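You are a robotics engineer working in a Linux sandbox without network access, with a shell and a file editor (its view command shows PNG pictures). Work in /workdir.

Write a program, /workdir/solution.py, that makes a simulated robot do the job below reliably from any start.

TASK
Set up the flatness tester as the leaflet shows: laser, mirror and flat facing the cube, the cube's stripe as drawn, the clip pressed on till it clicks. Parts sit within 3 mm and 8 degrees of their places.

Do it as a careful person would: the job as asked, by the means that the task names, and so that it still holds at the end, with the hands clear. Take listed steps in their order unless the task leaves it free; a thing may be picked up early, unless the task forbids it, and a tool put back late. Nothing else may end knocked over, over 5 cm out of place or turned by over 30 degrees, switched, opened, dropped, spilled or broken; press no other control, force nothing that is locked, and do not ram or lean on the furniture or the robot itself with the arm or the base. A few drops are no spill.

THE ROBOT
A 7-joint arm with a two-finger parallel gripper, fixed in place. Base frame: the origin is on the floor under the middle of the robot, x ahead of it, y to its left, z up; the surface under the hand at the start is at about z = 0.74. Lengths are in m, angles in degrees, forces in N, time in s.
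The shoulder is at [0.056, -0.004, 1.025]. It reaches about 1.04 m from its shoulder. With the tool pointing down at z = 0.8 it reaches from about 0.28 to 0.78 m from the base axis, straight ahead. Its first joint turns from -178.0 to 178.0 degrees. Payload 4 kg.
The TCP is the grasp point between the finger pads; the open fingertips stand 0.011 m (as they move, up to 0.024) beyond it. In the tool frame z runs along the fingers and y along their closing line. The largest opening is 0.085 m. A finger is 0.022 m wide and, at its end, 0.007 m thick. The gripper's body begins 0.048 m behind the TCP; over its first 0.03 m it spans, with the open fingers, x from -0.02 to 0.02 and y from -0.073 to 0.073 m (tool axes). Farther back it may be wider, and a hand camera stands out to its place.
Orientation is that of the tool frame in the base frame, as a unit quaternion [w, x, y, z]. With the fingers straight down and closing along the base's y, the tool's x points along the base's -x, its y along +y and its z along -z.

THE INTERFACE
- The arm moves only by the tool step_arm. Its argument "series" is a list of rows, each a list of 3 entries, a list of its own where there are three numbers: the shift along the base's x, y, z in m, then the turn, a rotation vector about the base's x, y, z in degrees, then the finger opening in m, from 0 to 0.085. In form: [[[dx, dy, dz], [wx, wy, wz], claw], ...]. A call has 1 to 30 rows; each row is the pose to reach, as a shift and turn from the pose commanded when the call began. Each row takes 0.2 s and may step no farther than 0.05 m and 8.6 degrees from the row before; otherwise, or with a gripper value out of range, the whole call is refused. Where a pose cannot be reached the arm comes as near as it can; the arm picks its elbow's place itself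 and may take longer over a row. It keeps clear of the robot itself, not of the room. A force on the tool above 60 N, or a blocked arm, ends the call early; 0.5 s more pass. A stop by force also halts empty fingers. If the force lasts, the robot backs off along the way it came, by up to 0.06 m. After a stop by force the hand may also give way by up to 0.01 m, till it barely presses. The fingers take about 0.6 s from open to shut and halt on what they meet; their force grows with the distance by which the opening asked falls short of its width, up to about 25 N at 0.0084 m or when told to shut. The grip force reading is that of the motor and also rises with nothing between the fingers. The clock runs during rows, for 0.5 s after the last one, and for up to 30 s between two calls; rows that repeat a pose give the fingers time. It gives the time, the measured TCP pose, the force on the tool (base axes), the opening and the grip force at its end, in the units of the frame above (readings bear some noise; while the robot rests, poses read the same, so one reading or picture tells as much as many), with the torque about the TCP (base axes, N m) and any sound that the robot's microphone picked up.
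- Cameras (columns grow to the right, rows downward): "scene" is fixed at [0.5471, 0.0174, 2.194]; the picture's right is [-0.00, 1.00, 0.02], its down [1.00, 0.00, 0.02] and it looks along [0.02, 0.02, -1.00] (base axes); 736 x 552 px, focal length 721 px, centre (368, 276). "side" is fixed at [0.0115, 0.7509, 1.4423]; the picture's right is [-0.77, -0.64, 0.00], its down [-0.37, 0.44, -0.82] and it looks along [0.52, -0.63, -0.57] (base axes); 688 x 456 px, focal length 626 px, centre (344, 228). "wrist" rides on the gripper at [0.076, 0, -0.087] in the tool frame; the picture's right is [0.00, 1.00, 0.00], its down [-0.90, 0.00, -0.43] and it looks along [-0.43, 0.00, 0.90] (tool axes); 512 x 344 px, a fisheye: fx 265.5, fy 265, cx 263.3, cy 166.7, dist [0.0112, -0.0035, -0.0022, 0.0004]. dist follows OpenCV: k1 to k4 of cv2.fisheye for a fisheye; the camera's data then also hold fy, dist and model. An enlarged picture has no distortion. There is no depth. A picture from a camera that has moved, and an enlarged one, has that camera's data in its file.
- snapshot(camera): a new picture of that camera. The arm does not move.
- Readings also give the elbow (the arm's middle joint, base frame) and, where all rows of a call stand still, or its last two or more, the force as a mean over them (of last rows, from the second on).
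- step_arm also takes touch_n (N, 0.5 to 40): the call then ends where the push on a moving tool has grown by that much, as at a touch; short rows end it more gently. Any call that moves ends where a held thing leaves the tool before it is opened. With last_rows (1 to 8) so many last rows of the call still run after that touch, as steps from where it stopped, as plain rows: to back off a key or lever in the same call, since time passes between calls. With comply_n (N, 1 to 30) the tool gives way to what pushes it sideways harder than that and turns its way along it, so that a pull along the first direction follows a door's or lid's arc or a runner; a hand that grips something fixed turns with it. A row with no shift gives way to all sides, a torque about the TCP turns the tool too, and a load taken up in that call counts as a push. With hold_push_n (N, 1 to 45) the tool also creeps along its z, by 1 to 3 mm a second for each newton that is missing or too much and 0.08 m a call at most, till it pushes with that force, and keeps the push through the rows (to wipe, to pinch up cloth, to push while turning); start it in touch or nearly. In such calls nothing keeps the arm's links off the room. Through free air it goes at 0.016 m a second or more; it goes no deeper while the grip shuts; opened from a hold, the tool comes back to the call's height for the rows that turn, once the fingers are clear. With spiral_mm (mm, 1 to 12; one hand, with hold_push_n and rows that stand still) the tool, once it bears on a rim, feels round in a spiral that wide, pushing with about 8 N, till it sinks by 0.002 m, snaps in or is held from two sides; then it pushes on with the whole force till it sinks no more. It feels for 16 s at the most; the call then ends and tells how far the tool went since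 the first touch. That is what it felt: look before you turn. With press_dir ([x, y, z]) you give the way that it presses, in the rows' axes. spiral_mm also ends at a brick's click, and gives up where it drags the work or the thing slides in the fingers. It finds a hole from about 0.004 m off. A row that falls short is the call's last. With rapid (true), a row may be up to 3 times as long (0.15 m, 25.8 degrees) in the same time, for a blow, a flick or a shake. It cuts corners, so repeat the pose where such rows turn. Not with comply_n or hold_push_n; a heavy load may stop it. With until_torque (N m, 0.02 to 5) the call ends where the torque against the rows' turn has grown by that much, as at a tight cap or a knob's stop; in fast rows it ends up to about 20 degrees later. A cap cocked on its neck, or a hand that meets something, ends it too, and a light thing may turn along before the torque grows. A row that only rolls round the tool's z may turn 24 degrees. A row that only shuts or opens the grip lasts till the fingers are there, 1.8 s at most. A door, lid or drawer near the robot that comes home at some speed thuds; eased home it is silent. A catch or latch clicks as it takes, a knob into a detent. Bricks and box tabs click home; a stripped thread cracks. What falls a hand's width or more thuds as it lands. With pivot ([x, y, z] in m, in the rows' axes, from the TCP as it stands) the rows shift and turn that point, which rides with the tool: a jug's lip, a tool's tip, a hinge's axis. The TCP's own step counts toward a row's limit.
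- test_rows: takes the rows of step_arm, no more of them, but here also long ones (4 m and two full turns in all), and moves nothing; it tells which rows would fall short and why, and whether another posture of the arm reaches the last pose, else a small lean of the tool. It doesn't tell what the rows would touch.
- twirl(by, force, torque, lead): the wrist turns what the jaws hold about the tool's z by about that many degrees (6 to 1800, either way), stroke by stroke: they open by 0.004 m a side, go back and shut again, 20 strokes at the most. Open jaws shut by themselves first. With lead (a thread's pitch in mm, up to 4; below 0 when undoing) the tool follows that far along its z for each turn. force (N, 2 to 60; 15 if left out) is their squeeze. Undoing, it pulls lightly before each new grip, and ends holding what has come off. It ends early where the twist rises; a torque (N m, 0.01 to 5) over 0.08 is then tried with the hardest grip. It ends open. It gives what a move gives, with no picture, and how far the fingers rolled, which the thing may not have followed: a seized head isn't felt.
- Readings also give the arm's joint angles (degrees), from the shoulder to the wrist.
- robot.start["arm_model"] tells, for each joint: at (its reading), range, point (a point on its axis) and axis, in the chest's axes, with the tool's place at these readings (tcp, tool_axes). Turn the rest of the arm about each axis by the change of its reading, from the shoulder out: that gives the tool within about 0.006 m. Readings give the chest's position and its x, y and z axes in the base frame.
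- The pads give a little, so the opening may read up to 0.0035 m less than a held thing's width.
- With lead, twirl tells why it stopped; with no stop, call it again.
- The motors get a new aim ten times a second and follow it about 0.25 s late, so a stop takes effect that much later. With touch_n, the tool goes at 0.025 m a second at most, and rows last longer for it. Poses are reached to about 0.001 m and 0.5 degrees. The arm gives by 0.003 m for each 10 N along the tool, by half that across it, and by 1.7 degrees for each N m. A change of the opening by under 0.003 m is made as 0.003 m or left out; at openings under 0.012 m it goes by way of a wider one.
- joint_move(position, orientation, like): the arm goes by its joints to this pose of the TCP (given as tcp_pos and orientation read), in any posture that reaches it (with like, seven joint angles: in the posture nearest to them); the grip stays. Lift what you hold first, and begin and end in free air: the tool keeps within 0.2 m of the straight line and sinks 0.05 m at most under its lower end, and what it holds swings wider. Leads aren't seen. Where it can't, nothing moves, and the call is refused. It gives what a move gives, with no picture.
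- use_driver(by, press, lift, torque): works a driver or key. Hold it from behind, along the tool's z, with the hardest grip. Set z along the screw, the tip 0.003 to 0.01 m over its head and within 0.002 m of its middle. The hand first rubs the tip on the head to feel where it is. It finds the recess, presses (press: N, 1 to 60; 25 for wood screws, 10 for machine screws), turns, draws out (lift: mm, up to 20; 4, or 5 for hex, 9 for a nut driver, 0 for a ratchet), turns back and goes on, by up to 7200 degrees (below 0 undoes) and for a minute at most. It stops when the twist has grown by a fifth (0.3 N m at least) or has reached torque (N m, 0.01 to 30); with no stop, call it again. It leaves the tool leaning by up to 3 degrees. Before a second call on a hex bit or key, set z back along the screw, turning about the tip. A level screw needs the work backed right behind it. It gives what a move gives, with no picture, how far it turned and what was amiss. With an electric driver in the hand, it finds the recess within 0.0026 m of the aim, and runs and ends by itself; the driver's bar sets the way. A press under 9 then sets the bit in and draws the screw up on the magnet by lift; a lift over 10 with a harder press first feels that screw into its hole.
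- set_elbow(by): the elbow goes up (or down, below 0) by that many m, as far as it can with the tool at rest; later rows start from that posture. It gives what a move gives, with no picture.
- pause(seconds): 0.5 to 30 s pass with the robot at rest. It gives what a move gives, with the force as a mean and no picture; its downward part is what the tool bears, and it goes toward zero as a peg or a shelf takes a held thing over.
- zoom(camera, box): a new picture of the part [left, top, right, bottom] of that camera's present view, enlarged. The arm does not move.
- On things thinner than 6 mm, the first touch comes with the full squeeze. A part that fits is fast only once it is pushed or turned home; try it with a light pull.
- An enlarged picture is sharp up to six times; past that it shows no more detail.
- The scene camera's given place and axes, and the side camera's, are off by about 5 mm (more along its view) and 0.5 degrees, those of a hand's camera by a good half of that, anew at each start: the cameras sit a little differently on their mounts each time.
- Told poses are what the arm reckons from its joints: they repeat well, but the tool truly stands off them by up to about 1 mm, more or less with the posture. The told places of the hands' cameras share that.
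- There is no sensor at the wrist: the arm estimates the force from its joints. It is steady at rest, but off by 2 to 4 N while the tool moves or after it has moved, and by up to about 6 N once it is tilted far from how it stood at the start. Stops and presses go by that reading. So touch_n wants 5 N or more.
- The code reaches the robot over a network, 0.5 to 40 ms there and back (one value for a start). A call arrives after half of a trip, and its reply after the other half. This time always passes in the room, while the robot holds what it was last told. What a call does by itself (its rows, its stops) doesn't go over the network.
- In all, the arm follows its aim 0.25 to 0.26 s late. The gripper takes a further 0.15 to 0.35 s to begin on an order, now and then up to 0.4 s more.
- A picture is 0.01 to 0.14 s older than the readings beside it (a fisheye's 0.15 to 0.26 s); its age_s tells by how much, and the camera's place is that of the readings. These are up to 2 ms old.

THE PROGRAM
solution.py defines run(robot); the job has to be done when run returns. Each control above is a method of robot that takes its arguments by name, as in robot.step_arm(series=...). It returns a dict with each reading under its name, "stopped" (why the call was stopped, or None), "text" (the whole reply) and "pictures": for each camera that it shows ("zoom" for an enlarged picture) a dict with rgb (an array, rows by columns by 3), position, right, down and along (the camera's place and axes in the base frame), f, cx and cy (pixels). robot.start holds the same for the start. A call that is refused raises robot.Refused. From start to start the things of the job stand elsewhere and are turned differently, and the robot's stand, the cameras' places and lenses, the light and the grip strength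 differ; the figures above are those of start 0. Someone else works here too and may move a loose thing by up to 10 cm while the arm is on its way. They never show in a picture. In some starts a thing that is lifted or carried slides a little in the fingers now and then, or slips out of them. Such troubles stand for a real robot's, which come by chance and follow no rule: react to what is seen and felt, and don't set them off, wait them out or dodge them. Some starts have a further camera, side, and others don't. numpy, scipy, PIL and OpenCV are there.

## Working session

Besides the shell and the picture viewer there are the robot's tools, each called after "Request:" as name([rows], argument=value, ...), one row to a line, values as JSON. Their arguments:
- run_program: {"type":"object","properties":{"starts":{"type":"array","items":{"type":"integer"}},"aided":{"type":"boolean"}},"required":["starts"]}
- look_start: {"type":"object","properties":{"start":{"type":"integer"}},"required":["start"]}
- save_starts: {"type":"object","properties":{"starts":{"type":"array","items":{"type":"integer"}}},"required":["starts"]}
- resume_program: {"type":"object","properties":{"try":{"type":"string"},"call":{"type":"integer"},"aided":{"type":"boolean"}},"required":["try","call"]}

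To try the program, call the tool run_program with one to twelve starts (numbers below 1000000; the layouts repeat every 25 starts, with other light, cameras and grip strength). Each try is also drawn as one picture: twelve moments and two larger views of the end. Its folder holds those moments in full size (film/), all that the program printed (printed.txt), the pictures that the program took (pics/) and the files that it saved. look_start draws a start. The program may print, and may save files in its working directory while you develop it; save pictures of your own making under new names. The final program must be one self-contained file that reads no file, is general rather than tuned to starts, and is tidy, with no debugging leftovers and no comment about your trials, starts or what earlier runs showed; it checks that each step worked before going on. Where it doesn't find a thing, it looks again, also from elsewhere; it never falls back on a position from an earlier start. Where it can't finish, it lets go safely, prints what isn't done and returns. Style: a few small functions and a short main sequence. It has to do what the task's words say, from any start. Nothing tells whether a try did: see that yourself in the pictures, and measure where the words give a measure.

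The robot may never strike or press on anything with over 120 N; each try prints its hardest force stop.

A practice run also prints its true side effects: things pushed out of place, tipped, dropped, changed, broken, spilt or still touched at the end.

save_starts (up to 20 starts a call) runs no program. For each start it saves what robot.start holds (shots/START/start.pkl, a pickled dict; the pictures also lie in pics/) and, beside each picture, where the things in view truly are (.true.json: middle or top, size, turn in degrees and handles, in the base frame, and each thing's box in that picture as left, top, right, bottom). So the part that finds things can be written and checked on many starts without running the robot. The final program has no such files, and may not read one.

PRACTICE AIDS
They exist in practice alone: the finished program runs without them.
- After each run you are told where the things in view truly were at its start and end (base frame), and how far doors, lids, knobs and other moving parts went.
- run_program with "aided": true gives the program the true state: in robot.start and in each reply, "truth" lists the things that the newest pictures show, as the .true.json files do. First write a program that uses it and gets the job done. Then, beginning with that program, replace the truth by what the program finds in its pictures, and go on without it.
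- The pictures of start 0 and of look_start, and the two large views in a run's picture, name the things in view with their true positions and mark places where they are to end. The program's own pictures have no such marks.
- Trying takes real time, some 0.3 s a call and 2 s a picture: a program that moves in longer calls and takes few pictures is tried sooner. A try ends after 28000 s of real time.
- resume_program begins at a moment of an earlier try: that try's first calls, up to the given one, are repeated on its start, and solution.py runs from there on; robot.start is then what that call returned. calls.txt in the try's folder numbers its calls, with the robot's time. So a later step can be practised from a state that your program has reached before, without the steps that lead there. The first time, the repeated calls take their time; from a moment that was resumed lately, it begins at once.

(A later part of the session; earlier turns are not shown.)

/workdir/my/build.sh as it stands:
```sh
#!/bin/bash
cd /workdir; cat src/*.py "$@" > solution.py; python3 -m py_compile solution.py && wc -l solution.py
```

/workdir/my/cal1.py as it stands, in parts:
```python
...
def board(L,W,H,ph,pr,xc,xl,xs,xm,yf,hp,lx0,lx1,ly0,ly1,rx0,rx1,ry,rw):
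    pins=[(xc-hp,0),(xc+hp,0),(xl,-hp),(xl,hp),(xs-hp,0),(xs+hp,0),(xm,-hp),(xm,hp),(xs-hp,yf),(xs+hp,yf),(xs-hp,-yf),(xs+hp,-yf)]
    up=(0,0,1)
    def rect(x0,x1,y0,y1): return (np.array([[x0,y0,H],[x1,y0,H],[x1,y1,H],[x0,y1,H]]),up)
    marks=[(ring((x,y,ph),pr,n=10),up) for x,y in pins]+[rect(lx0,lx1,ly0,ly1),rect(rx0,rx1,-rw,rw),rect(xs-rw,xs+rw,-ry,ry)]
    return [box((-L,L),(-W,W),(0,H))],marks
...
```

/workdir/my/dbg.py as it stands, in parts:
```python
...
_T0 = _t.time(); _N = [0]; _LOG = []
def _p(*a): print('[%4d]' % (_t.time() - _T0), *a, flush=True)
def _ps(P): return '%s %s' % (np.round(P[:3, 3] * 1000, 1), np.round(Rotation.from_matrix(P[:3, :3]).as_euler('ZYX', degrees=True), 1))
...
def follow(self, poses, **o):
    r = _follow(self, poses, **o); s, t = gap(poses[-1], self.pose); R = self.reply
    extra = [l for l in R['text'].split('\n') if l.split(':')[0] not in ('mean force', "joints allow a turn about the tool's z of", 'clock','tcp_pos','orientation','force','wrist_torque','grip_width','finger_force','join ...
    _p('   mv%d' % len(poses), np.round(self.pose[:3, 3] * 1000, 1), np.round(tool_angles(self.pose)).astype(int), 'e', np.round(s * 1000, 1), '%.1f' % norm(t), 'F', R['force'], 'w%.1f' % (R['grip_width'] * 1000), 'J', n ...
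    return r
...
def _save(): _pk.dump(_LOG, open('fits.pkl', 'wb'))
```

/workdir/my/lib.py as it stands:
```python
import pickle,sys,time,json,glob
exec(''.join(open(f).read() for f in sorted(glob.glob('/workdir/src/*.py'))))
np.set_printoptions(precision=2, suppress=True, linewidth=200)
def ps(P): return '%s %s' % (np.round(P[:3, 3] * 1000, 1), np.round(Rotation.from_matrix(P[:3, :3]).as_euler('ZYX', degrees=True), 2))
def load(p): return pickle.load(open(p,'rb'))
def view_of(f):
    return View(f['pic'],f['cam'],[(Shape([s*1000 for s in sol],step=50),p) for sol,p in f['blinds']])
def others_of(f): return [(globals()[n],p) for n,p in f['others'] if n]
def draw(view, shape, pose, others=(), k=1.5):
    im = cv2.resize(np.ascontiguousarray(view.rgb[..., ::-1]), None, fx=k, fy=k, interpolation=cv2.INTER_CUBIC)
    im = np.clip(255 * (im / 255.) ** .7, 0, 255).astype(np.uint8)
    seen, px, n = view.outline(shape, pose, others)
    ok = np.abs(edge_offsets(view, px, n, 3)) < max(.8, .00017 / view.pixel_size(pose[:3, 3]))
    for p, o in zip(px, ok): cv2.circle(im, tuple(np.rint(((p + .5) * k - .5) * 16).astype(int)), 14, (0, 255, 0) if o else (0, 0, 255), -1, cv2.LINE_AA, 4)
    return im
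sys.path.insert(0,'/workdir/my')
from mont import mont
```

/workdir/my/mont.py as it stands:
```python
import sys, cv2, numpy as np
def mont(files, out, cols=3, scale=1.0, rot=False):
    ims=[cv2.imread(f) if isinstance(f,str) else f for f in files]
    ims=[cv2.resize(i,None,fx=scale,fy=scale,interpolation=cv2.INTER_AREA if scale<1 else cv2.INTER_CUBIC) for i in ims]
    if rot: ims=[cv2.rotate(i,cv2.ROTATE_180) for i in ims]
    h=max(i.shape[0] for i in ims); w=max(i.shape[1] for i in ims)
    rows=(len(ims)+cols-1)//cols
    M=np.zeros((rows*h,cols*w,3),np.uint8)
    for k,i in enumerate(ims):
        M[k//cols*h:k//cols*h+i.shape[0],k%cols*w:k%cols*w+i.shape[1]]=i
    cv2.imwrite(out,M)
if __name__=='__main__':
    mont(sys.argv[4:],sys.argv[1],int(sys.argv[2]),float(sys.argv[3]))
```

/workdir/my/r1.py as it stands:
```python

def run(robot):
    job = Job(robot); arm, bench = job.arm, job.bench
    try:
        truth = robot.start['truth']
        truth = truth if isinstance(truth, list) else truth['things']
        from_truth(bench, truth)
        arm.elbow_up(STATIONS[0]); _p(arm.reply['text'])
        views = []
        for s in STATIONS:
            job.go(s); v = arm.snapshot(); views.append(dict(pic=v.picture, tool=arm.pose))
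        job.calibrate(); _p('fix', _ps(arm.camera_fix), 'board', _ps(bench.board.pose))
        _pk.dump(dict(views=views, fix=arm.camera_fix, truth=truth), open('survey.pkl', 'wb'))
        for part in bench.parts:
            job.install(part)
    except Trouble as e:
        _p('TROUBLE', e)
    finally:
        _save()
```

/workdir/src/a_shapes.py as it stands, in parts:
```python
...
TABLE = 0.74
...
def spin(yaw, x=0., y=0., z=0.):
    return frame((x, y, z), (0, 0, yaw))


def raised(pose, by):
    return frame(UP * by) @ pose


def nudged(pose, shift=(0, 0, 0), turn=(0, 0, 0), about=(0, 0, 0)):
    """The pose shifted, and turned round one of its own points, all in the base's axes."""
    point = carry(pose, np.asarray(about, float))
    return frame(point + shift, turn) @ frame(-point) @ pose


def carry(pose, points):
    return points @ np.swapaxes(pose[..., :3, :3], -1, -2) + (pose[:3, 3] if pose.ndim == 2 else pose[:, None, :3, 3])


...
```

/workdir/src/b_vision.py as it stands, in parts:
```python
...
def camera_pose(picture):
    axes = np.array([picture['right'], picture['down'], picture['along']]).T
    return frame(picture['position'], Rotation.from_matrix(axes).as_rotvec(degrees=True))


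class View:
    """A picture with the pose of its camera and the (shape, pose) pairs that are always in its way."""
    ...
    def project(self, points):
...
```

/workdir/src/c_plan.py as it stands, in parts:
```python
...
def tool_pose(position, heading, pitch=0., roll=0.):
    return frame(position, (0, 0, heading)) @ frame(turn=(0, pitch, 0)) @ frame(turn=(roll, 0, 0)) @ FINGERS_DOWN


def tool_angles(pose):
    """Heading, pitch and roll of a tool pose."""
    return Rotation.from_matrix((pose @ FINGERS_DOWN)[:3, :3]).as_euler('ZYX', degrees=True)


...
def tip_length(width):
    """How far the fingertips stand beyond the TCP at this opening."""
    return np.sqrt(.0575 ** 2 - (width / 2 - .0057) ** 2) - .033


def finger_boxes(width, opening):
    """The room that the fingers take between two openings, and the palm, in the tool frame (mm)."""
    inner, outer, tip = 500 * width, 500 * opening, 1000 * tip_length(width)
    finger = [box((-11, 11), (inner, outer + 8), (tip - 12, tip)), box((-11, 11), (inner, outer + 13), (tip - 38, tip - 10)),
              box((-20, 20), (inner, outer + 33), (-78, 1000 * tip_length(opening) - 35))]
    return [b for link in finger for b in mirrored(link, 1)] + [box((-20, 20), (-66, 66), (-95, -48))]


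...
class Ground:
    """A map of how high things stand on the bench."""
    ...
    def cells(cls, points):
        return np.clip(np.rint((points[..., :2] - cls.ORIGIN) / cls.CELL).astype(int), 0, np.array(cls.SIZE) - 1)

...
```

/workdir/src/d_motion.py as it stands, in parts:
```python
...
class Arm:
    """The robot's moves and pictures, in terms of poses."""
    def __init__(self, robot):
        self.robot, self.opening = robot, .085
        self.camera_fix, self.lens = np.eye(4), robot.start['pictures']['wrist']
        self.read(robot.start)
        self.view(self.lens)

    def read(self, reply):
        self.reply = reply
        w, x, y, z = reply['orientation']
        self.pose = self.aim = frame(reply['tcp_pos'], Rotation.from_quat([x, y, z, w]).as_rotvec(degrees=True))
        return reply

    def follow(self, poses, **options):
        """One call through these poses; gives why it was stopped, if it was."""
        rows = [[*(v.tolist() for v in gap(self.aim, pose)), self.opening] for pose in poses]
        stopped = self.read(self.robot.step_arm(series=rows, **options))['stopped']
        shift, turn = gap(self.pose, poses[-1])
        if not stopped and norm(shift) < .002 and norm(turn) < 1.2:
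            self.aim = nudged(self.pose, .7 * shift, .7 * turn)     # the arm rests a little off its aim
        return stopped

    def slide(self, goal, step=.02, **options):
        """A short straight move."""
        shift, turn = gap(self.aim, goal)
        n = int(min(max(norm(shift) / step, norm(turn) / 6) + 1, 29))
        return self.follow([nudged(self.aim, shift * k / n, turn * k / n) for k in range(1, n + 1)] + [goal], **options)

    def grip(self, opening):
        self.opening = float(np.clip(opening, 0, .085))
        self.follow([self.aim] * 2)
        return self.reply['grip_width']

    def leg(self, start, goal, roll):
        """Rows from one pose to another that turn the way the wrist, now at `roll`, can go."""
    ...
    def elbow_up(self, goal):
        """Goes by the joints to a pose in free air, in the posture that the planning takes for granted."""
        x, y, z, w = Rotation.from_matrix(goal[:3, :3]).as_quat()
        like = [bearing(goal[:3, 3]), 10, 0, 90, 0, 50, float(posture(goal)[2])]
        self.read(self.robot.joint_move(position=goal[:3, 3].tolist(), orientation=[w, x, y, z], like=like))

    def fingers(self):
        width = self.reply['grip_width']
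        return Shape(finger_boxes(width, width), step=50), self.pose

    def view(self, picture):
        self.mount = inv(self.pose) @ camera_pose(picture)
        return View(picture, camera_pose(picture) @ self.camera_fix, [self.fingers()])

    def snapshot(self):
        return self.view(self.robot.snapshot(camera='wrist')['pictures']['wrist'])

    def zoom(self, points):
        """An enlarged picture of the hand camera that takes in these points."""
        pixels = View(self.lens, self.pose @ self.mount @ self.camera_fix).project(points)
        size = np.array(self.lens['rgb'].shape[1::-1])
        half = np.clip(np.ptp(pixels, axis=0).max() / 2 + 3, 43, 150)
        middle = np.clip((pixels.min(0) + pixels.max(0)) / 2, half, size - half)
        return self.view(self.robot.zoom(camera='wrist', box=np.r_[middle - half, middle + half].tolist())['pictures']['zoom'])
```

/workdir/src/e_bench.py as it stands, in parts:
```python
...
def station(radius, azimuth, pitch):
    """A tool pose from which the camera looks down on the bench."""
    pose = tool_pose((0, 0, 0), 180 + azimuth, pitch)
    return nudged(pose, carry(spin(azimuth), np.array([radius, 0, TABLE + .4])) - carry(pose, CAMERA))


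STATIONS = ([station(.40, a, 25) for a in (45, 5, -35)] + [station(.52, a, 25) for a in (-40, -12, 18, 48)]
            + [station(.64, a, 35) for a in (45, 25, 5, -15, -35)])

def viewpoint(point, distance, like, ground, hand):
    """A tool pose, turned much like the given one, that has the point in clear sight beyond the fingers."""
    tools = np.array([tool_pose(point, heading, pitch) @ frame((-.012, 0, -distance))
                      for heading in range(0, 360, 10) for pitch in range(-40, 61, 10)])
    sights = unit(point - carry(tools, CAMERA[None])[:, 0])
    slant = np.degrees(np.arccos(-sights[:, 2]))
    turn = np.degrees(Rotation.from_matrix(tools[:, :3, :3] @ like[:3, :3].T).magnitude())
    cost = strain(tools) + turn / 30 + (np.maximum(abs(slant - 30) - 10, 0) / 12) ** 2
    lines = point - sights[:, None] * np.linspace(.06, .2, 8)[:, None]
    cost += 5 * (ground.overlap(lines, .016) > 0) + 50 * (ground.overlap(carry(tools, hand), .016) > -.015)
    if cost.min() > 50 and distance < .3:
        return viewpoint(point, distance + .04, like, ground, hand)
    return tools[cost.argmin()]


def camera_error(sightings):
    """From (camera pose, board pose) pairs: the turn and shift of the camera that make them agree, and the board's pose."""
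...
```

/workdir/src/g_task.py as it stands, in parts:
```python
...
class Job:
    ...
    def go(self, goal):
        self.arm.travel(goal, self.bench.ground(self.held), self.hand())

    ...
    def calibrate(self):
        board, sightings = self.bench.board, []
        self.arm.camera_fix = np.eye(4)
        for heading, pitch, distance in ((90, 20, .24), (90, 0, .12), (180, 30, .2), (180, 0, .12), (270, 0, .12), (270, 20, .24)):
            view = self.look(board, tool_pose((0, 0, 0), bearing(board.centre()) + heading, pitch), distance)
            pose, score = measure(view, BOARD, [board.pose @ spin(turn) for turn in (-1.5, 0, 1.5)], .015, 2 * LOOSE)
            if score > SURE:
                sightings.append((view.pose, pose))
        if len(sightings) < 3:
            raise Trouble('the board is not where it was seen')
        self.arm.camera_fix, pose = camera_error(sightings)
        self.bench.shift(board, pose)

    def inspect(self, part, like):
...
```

View /workdir/runs/008_start0/film.png

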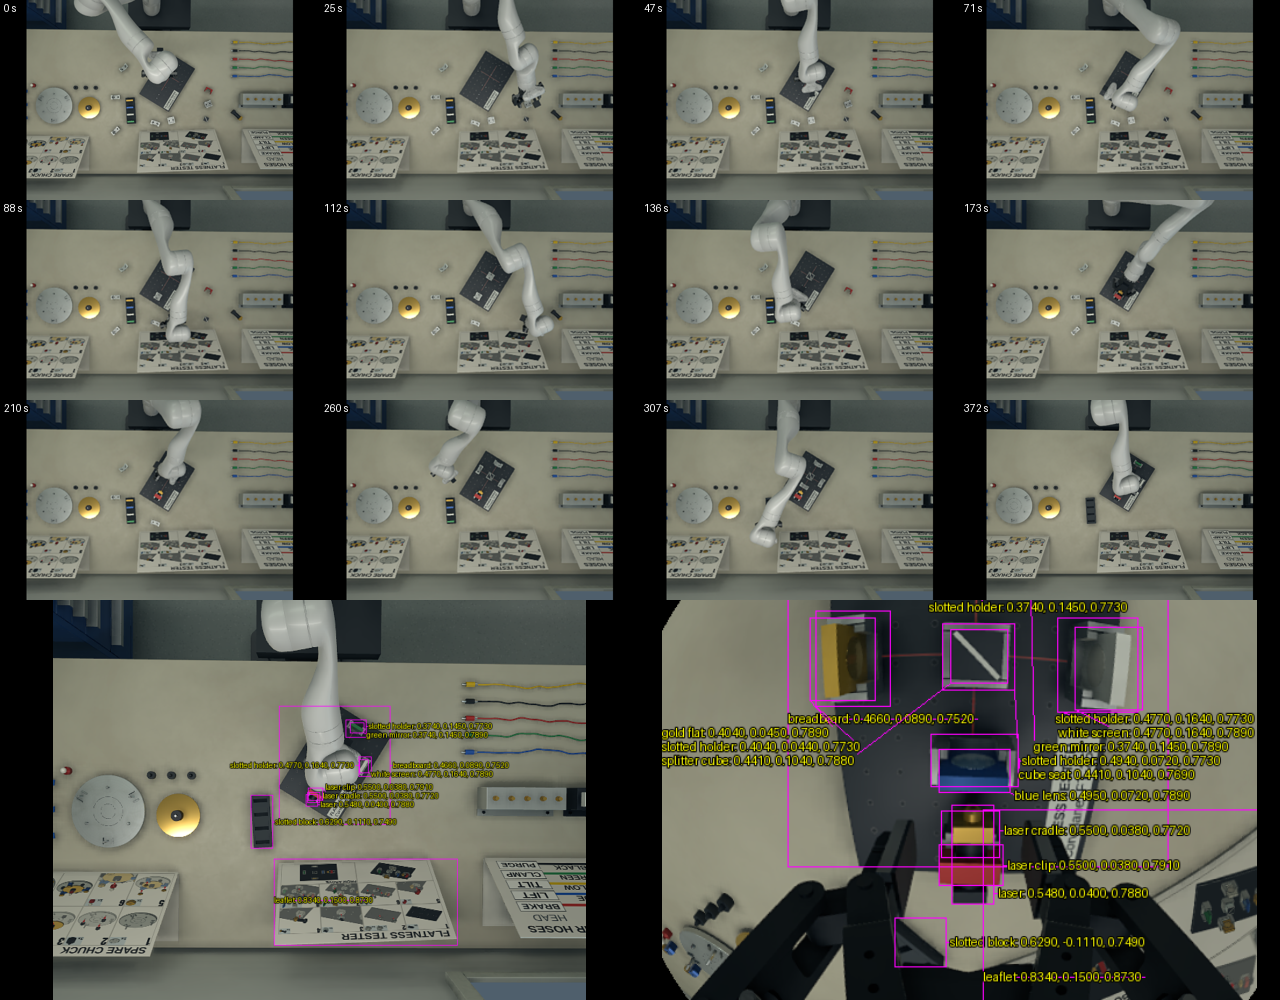

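```bash
cd /workdir; cat > my/t5.py <<'E'
exec(open('/workdir/my/lib.py').read())
F=load('/workdir/runs/008_start0/fits.pkl')
for f in F[:30:2]:
    T=f['blinds'][0][1]; M=inv(T)@camera_pose(f['pic'])
    print(f['n'],np.round(tool_angles(T)),ps(M))
print([k for k in F[0]['pic'] if k!='rgb'], F[0]['pic'].get('age_s'))
E
python3 my/t5.py; tail -3 runs/008_start0/calls.txt | cut -c1-200; grep -n "" runs/008_start0/calls.txt | sed -n 118,128p | cut -c1-120
```

```text
1 [100.  30.  -0.] [ 77.1   1.8 -86.9] [ 90.07  -0.03 -25.55]
3 [160.  30.   0.] [ 75.5   1.4 -87.5] [ 90.11  -0.05 -25.51]
5 [-80.  -0.   0.] [ 75.7  -1.5 -87.1] [ 90.12   0.07 -25.51]
7 [-160.    0.    0.] [ 74.5   0.8 -87.5] [ 90.08  -0.01 -25.39]
9 [58.  5.  0.] [ 78.    0.7 -86.9] [ 89.94   0.06 -25.55]
11 [100.   0.   0.] [ 76.8   1.8 -87.3] [ 90.05  -0.1  -25.58]
13 [-121.   -5.    0.] [ 74.7  -0.7 -87. ] [ 90.01  -0.02 -25.42]
15 [-110.   -0.   -0.] [ 74.8  -1.3 -87.3] [ 90.02   0.03 -25.38]
17 [-122.   -0.    0.] [ 74.6  -0.9 -87. ] [ 89.97  -0.05 -25.4 ]
19 [-130.   10.   -0.] [ 74.7  -0.8 -87.5] [ 90.     0.02 -25.41]
21 [-31.  10.  -0.] [ 77.2  -1.6 -87.3] [ 89.99   0.14 -25.43]
23 [150.  40.   0.] [ 76.    1.5 -87.6] [ 90.08   0.01 -25.54]
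25 [-31. -45.  -0.] [ 76.9  -1.7 -87.6] [ 90.1    0.1  -25.52]
27 [ 40. -10.  -0.] [ 78.4   0.2 -87.4] [ 90.     0.02 -25.63]
29 [-121.  -10.    0.] [ 74.7  -1.  -86.9] [ 90.03  -0.04 -25.38]
['position', 'right', 'down', 'along', 'f', 'cx', 'cy', 'age_s'] 0.247
219 370.4 s step_arm
220 371.9 s step_arm
221 371.9 s zoom
118:118 206.4 s step_arm
119:119 208.5 s step_arm
120:120 209.8 s step_arm
121:121 210.9 s step_arm
122:122 212.4 s step_arm
123:123 212.4 s zoom
124:124 215.9 s step_arm
125:125 215.9 s zoom
126:126 217.8 s step_arm
127:127 219.5 s step_arm
128:128 221.3 s step_arm
```

```bash
cd /workdir; python3 - <<'E'
s=open('src/d_motion.py').read()
s=s.replace("""        self.camera_fix, self.lens = np.eye(4), robot.start['pictures']['wrist']
        self.read(robot.start)
        self.view(self.lens)
""","""        self.read(robot.start)
        self.lens = robot.start['pictures']['wrist']
        self.mount = inv(self.pose) @ camera_pose(self.lens)
""")
s=s.replace("""        self.mount = inv(self.pose) @ camera_pose(picture)
        return View(picture, camera_pose(picture) @ self.camera_fix, [self.fingers()])""","""        return View(picture, self.pose @ self.mount, [self.fingers()])""")
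s=s.replace("self.pose @ self.mount @ self.camera_fix","self.pose @ self.mount")
open('src/d_motion.py','w').write(s)
s=open('src/g_task.py').read()
s=s.replace("        self.arm.camera_fix = np.eye(4)\n","")
s=s.replace("""        self.arm.camera_fix, pose = camera_error(sightings)
""","""        fix, pose = camera_error(sightings)
        self.arm.mount = self.arm.mount @ fix
""")
open('src/g_task.py','w').write(s)
s=open('my/r1.py').read()
s=s.replace("arm.camera_fix","arm.mount").replace("fix=arm.mount","mount=arm.mount")
open('my/r1.py','w').write(s)
E
cat > my/t5.py <<'E'
exec(open('/workdir/my/lib.py').read())
F=load('/workdir/runs/008_start0/fits.pkl')
M=inv(F[0]['blinds'][0][1])@camera_pose(F[0]['pic'])
S=[]
for f in F[:6]:
    T=f['blinds'][0][1]; C=T@M; S.append((C,C@inv(f['cam'])@f['pose']))
fix,b=camera_error(S); M=M@fix; print(ps(M),ps(b))
for f in F:
    T=f['blinds'][0][1]; C=T@M
    if f['caller']!='measure_held': print(f['n'],f['name'],np.round(tool_angles(T)),ps(C@inv(f['cam'])@f['pose']))
s=load('/workdir/runs/008_start0/survey.pkl'); s['mount']=M; pickle.dump(s,open('/workdir/runs/008_start0/survey.pkl','wb'))
E
python3 my/t5.py | grep -E 'BOARD|CRADLE|SEAT|^\['
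cat > my/r2.py <<'E'

def run(robot):
    job = Job.__new__(Job)
    arm = Arm.__new__(Arm); arm.robot = robot; arm.opening = .03
    arm.read(robot.pause(seconds=.5))
    arm.slide(raised(arm.pose, .04)); arm.grip(0)
    _p(arm.reply['text'])
    top = tool_pose((.550, .038, .805 + tip_length(0) + .006), 180)
    for p in np.array_split(np.array(arm.leg(arm.pose, raised(top, .06), arm.reply['joint angles'][6])), 2): arm.follow(list(p))
    arm.slide(top); arm.snapshot()
    arm.slide(raised(top, -.012), step=.001, touch_n=6)
    for i in range(14):
        arm.aim = arm.pose; arm.follow([raised(arm.pose, -.001)] * 2)
        if arm.reply['force'][2] > 40: break
    arm.slide(raised(top, .03)); arm.snapshot()
E
my/build.sh my/dbg.py my/r2.py
```

```text
[ 74.8   0.5 -89.6] [ 90.2   -0.52 -25.73] [465.8  88.7 739.7] [148.55   0.     0.  ]
1 BOARD [100.  30.  -0.] [465.2  91.  738.8] [148.7   -0.39  -0.38]
2 BOARD [100.  -0.  -0.] [466.3  88.2 739.5] [148.43   0.06  -0.03]
3 BOARD [160.  30.   0.] [466.2  87.6 740.1] [148.47   0.07   0.  ]
4 BOARD [-170.   -0.   -0.] [465.4  89.  739.4] [148.56  -0.04  -0.1 ]
5 BOARD [-80.  -0.   0.] [465.7  88.4 739.6] [148.5   -0.18  -0.16]
6 BOARD [-80.  30.   0.] [465.8  88.9 740.3] [148.69  -0.06   0.11]
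7 CRADLE [-160.    0.    0.] [589.1 315.1 740. ] [-68.37   0.04  -0.08]
9 BOARD_CLOSE [58.  5.  0.] [466.9  88.9 739.6] [148.55   0.09   0.04]
10 CRADLE [60.  0. -0.] [550.   37.6 755.4] [148.49  -0.02  -0.18]
11 SEAT [100.   0.   0.] [681.4 113.6 738.8] [-76.87  -0.16  -0.05]
13 BOARD_CLOSE [-121.   -5.    0.] [465.8  87.6 738.6] [148.48   0.02   0.06]
14 SEAT [-120.    0.    0.] [440.2 103.4 754.8] [-31.85   0.09  -0.35]
17 SEAT [-122.   -0.    0.] [440.4 103.8 754.8] [-31.77   0.05  -0.39]
21 CRADLE [-31.  10.  -0.] [550.2  37.4 754.6] [148.38  -0.03  -0.  ]
25 CRADLE [-31. -45.  -0.] [551.4  36.1 755.7] [148.36   0.01   0.07]
29 BOARD_CLOSE [-121.  -10.    0.] [465.7  87.3 738.7] [148.5    0.03   0.13]
33 BOARD_CLOSE [149. -10.  -0.] [465.1  88.1 739.4] [148.49   0.07   0.17]
37 BOARD_CLOSE [-121.    0.    0.] [465.1  88.  739.4] [148.45  -0.02   0.15]
41 BOARD_CLOSE [148. -10.  -0.] [465.8  88.9 739.7] [148.45  -0.03   0.11]
947 solution.py
```

Request:
resume_program(try="008_start0", call=124)

```text
start 0: the program crashed; ended at 224 s after 7 calls; force stops 0; side effects: none; picture: runs/009_start0/film.png
truly, at the start (base frame, m): breadboard middle [0.466, 0.089, 0.752], turned 149.0 degrees; slotted holder middle [0.395, -0.151, 0.757], turned 130.0 degrees; gold flat middle [0.573, -0.115, 0.768], turned -86.0 degrees; slotted holder middle [0.696, 0.024, 0.757], turned 72.0 degrees; blue lens middle [0.61, -0.112, 0.768], turned -86.0 degrees; slotted holder middle [0.556, -0.193, 0.757], turned -87.0 degrees; white screen middle [0.648, -0.11, 0.768], turned -86.0 degrees; slotted holder middle [0.739, -0.191, 0.757], turned -45.0 degrees; green mirror middle [0.686, -0.107, 0.768], turned -86.0 degrees; cube seat middle [0.681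, 0.112, 0.753], turned -77.0 degrees; splitter cube middle [0.673, 0.305, 0.752], turned -22.0 degrees; laser cradle middle [0.589, 0.315, 0.756], turned -68.0 degrees; laser middle [0.652, 0.48, 0.752], turned 48.0 degrees; laser clip middle [0.515, 0.318, 0.749], turned 153.0 degrees; slotted block middle [0.629, -0.111, 0.749], turned -86.0 degrees
truly, at the end (base frame, m): breadboard middle [0.466, 0.089, 0.752], turned 149.0 degrees; slotted holder middle [0.395, -0.151, 0.757], turned 130.0 degrees; gold flat middle [0.573, -0.115, 0.768], turned -86.0 degrees; slotted holder middle [0.696, 0.024, 0.757], turned 72.0 degrees; blue lens middle [0.61, -0.112, 0.768], turned -86.0 degrees; slotted holder middle [0.556, -0.193, 0.757], turned -87.0 degrees; white screen middle [0.648, -0.11, 0.768], turned -86.0 degrees; slotted holder middle [0.404, 0.044, 0.773], turned 149.0 degrees; green mirror middle [0.686, -0.107, 0.768], turned -86.0 degrees; cube seat middle [0.441, 0.104, 0.769], turned -31.0 degrees; splitter cube middle [0.441, 0.104, 0.788], turned -32.0 degrees; laser cradle middle [0.55, 0.038, 0.772], turned 148.0 degrees; laser middle [0.548, 0.04, 0.788], turned 148.0 degrees; laser clip middle [0.55, 0.038, 0.791], turned 148.0 degrees; slotted block middle [0.629, -0.111, 0.749], turned -86.0 degrees; leaflet middle [0.834, 0.15, 0.873], turned -88.0 degrees
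[ 196]    mv4 [ 557.3 -193.1  873.2] [-180  -10    0] e [-0.2 -0.1  0.6] 0.1 F [0.9, -0.3, -1.7] w30.0 J [ -4  48  30  71 -18  75  34] t218   
[ 198]    mv2 [ 557.3 -193.1  873.1] [-180  -10    0] e [-0.1 -0.1  0.3] 0.1 F [0.9, -0.4, -1.8] w0.0 J [ -4  48  30  71 -18  75  34] t219   
[ 198] clock: 219.7
tcp_pos: [0.5573, -0.1931, 0.8731]
orientation: [-0.001, 0.996, 0.002, -0.087]
force: [0.9, -0.4, -1.8]
mean force: [0.91, -0.34, -1.75]
wrist_torque: [0.23, 0.18, -0.14]
grip_width: 0.0
finger_force: 19.3
joint angles: [-4.3, 48.1, 30.5, 71.2, -18.2, 75.2, 34.0]
elbow: [0.374, -0.03, 1.3031]
joints allow a turn about the tool's z of: [240.0, -190.0]
chest position: [-0.0, -0.0, 1.0249]
chest axes: [[1.0, 0.0, 0.0], [0.0, 1.0, 0.0], [0.0, 0.0, 1.0]]
[ 199]    mv3 [553.3 -77.1 884.2] [-180   -5    0] e [-0.3  0.4  0. ] 0.2 F [3.0, -0.7, -1.0] w0.0 J [  9  40  31  85 -20  66  26] t220   
[ 201]    mv3 [549.8  38.  895.3] [180   0   0] e [-0.2 -0.   0.1] 0.5 F [1.3, -0.8, -0.3] w0.0 J [ 24  35  30  91 -19  59  12] t222   
[ 202]    mv5 [550.1  37.9 835.3] [180   0   0] e [ 0.1 -0.1  0.1] 0.3 F [1.6, 0.7, 0.6] w0.0 J [ 22  40  28  95 -23  51  15] t223   
Traceback (most recent call last):
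  File "solution.py", line 942, in run
    arm.slide(top); arm.snapshot()
                    ~~~~~~~~~~~~^^
  File "solution.py", line 625, in snapshot
    return self.view(self.robot.snapshot(camera='wrist')['pictures']['wrist'])
           ~~~~~~~~~^^^^^^^^^^^^^^^^^^^^^^^^^^^^^^^^^^^^^^^^^^^^^^^^^^^^^^^^^^
  File "solution.py", line 622, in view
    return View(picture, self.pose @ self.mount, [self.fingers()])
                                     ^^^^^^^^^^
AttributeError: 'Arm' object has no attribute 'mount'
```

```bash
cd /workdir; sed -i "s/arm.snapshot()/robot.snapshot(camera='wrist')/g" my/r2.py; my/build.sh my/dbg.py my/r2.py
```

```text
947 solution.py
```

Request:
resume_program(try="008_start0", call=124)

```text
start 0: the program ran to its end; ended at 240 s after 24 calls; force stops 0; side effects: none; picture: runs/010_start0/film.png
truly, at the start (base frame, m): breadboard middle [0.466, 0.089, 0.752], turned 149.0 degrees; slotted holder middle [0.395, -0.151, 0.757], turned 130.0 degrees; gold flat middle [0.573, -0.115, 0.768], turned -86.0 degrees; slotted holder middle [0.696, 0.024, 0.757], turned 72.0 degrees; blue lens middle [0.61, -0.112, 0.768], turned -86.0 degrees; slotted holder middle [0.556, -0.193, 0.757], turned -87.0 degrees; white screen middle [0.648, -0.11, 0.768], turned -86.0 degrees; slotted holder middle [0.739, -0.191, 0.757], turned -45.0 degrees; green mirror middle [0.686, -0.107, 0.768], turned -86.0 degrees; cube seat middle [0.681, 0.112, 0.753], turned -77.0 degrees; splitter cube middle [0.673, 0.305, 0.752], turned -22.0 degrees; laser cradle middle [0.589, 0.315, 0.756], turned -68.0 degrees; laser middle [0.652, 0.48, 0.752], turned 48.0 degrees; laser clip middle [0.515, 0.318, 0.749], turned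 153.0 degrees; slotted block middle [0.629, -0.111, 0.749], turned -86.0 degrees
truly, at the end (base frame, m): breadboard middle [0.466, 0.089, 0.752], turned 149.0 degrees; slotted holder middle [0.395, -0.151, 0.757], turned 130.0 degrees; gold flat middle [0.573, -0.115, 0.768], turned -86.0 degrees; slotted holder middle [0.696, 0.024, 0.757], turned 72.0 degrees; blue lens middle [0.61, -0.112, 0.768], turned -86.0 degrees; slotted holder middle [0.556, -0.193, 0.757], turned -87.0 degrees; white screen middle [0.648, -0.11, 0.768], turned -86.0 degrees; slotted holder middle [0.404, 0.044, 0.773], turned 149.0 degrees; green mirror middle [0.686, -0.107, 0.768], turned -86.0 degrees; cube seat middle [0.441, 0.104, 0.769], turned -31.0 degrees; splitter cube middle [0.441, 0.104, 0.788], turned -32.0 degrees; laser cradle middle [0.55, 0.038, 0.772], turned 148.0 degrees; laser middle [0.548, 0.04, 0.788], turned 148.0 degrees; laser clip middle [0.55, 0.038, 0.79], turned 148.0 degrees; slotted block middle [0.629, -0.111, 0.749], turned -86.0 degrees; leaflet middle [0.834, 0.15, 0.873], turned -88.0 degrees
 40  29  95 -24  51  16] t223   
[  14]    mv13 [549.7  38.2 829.1] [180   0   0] e [-0.3  0.2  5.9] 0.3 F [1.3, -0.1, 1.4] w0.0 J [ 22  41  28  96 -24  50  16] t226 {'touch_n': 6} stopped in row 11: the force on the tool changed by as much as was asked; the commanded pose now lies on the row's line, as far along as the tool got ["stopped in row 11: the force on the tool changed by as much as was asked; the commanded pose now lies on the row's line, as far along as the tool got"]
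[  17]    mv2 [549.8  38.2 829.1] [180   0   0] e [0.1 0.  1. ] 0.0 F [1.2, -0.1, 3.2] w0.0 J [ 22  41  28  96 -24  50  16] t227   
[  19]    mv2 [549.8  38.2 829. ] [180   0   0] e [0.  0.  0.9] 0.0 F [0.5, 0.0, 5.2] w0.0 J [ 22  41  28  96 -24  50  16] t227   
[  20]    mv2 [549.9  38.2 829. ] [180   0   0] e [0.1 0.  1. ] 0.0 F [0.0, -0.1, 7.1] w0.0 J [ 22  41  28  96 -24  50  16] t228   
[  22]    mv2 [549.9  38.2 828.9] [180   0   0] e [0.  0.  0.9] 0.0 F [-0.6, -0.1, 9.1] w0.0 J [ 22  41  28  96 -24  50  16] t229   
[  23]    mv2 [550.   38.2 828.9] [180   0   0] e [0.1 0.  1. ] 0.1 F [-1.1, -0.2, 10.9] w0.0 J [ 22  41  28  96 -24  50  16] t230   
[  25]    mv2 [550.   38.2 828.8] [180   0   0] e [0.  0.  0.9] 0.0 F [-1.7, -0.2, 12.9] w0.0 J [ 22  41  28  96 -24  50  16] t231   
[  26]    mv2 [550.1  38.3 828.8] [180   0   0] e [0.1 0.1 1. ] 0.0 F [-2.3, -0.3, 14.7] w0.0 J [ 22  41  28  96 -24  50  16] t232   
[  28]    mv2 [550.1  38.3 828.7] [180   0   0] e [0.  0.  0.9] 0.0 F [-2.9, -0.2, 16.5] w0.0 J [ 22  41  28  96 -24  50  16] t233   
[  30]    mv2 [549.6  38.2 827.7] [180   0   0] e [-0.5 -0.1  0. ] 0.1 F [-4.0, -0.8, 17.2] w0.0 J [ 22  41  28  96 -24  50  16] t234   ['heard: snap']
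[  32]    mv2 [549.6  38.2 827.6] [180   0   0] e [0.  0.  0.9] 0.1 F [-3.8, -0.7, 18.5] w0.0 J [ 22  41  28  96 -24  50  17] t235   
[  33]    mv2 [549.6  38.2 827.6] [180   0   0] e [0. 0. 1.] 0.0 F [-4.3, -0.7, 20.4] w0.0 J [ 22  41  28  96 -24  50  17] t236   
[  35]    mv2 [549.6  38.2 827.6] [180   0   0] e [0. 0. 1.] 0.0 F [-4.8, -0.7, 22.3] w0.0 J [ 22  41  28  96 -24  50  17] t236   
[  36]    mv2 [549.6  38.2 827.6] [180   0   0] e [0. 0. 1.] 0.0 F [-5.4, -0.8, 24.2] w0.0 J [ 22  41  28  96 -24  50  17] t237   
[  38]    mv2 [549.6  38.2 827.6] [180   0   0] e [0. 0. 1.] 0.0 F [-5.9, -0.8, 26.1] w0.0 J [ 22  41  28  96 -24  50  17] t238   
[  40]    mv3 [550.   38.5 853.1] [-180    0    0] e [  0.    0.5 -12.1] 0.2 F [0.8, -1.0, 0.8] w0.0 J [ 23  38  29  94 -22  53  15] t239
```

```bash
cd /workdir; python3 - <<'E'
exec(open('/workdir/my/lib.py').read())
s=load('/workdir/runs/008_start0/survey.pkl')
ims=[]
for d in s['views']:
    v=View(d['pic'],d['tool']@s['mount']); im=np.ascontiguousarray(v.rgb[...,::-1])
    for b in finger_boxes(.085,.085):
        px=v.project(carry(d['tool'],b/1000)); cv2.polylines(im,[cv2.convexHull(px.astype(np.int32))],True,(0,255,255),1)
    ims.append(im)
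mont(ims,'/workdir/my/m1.png',4,.9)
E
```

```text
(no output)
```

View /workdir/my/m1.png

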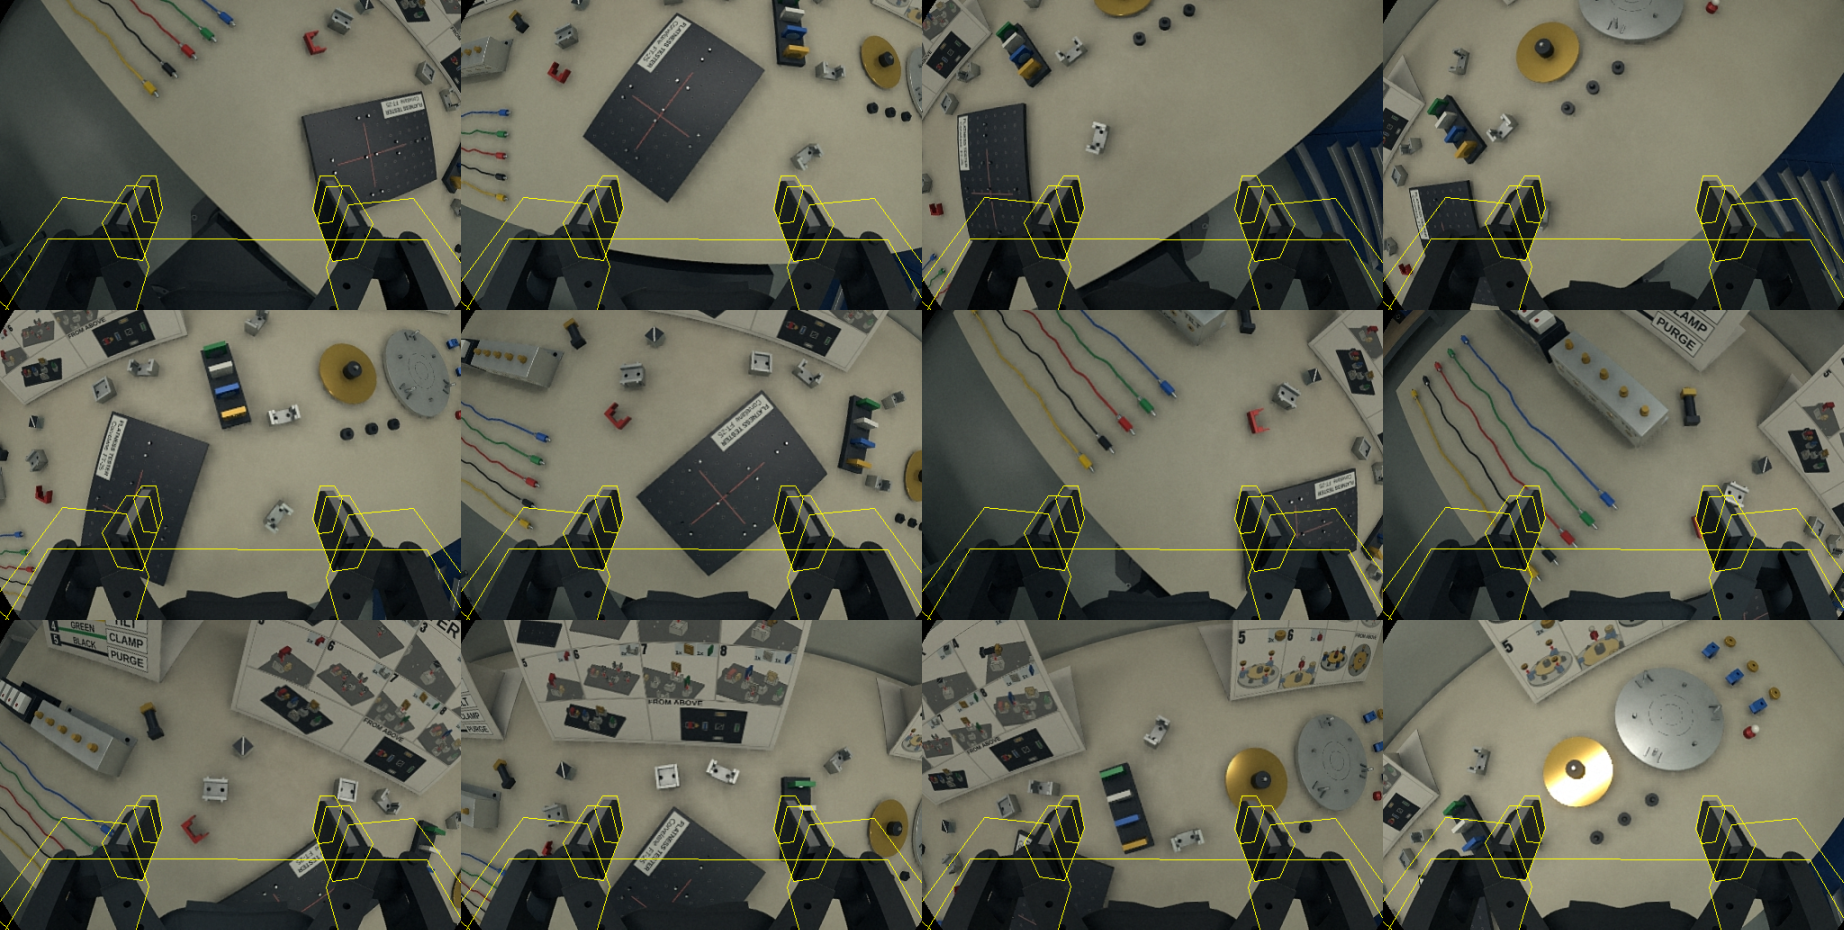

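```bash
cd /workdir; python3 - <<'E'
s=open('src/e_bench.py').read()
a=s.index("STATIONS = "); b=s.index("def viewpoint")
s=s[:a]+'''STATIONS = [station(radius, azimuth, pitch) for radius, pitch, azimuths in (
    (.44, 25, (27, -17)), (.56, 25, (-30, 5, 40)), (.66, 30, (45, 20, -5, -32)), (.77, 30, (-32, -14, 4, 22, 40)))
    for azimuth in azimuths]


'''+s[b:]
open('src/e_bench.py','w').write(s)
s=open('src/d_motion.py').read()
s=s.replace('''        if not stopped and norm(shift) < .002 and norm(turn) < 1.2:
            self.aim = nudged(self.pose, .7 * shift, .7 * turn)     # the arm rests a little off its aim
''','''        if not stopped and norm(self.reply['force']) > 8:
            self.aim = poses[-1]
        elif not stopped and norm(shift) < .003 and norm(turn) < 1.5:
            self.aim = nudged(self.pose, .7 * shift, .7 * turn)     # the arm rests a little off its aim
''')
open('src/d_motion.py','w').write(s)
E
cat > my/r3.py <<'E'

def run(robot):
    job = Job(robot); arm, bench = job.arm, job.bench
    try:
        truth = robot.start['truth']
        truth = truth if isinstance(truth, list) else truth['things']
        t = [t for t in truth if t['name'] == 'breadboard'][0]
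        bench.board.pose = spin(t['yaw'], t['centre'][0], t['centre'][1], TABLE)
        told = arm.mount
        arm.elbow_up(STATIONS[0])
        views = []
        for s in STATIONS:
            job.go(s); v = arm.snapshot(); views.append(dict(pic=v.picture, tool=arm.pose))
        bench.clutter[Ground.cells(np.array([t['centre'][0] + .13, 0]))[0]:] = TABLE + .1
        job.calibrate(); print('fix', _ps(arm.mount), 'board', _ps(bench.board.pose), [round(f['score'], 2) for f in _LOG])
    except Trouble as e:
        print('TROUBLE', e)
    finally:
        _pk.dump(dict(views=views, mount=arm.mount, told=told, board=bench.board.pose, truth=truth), open('survey.pkl', 'wb'))
        _save()
E
python3 - <<'E'
s=open('/workdir/my/dbg.py').read()
s=s.replace("def _p(*a): print('[%4d]' % (_t.time() - _T0), *a, flush=True)","_OUT = open('log.txt', 'w')\ndef _p(*a): print('[%4d]' % (_t.time() - _T0), *a, flush=True, file=_OUT)")
s=s.replace("o or '', r or '', extra or '')","o or '', [l[:110] for l in extra] or '')")
open('/workdir/my/dbg.py','w').write(s)
E
my/build.sh my/dbg.py my/r3.py
```

```text
956 solution.py
```

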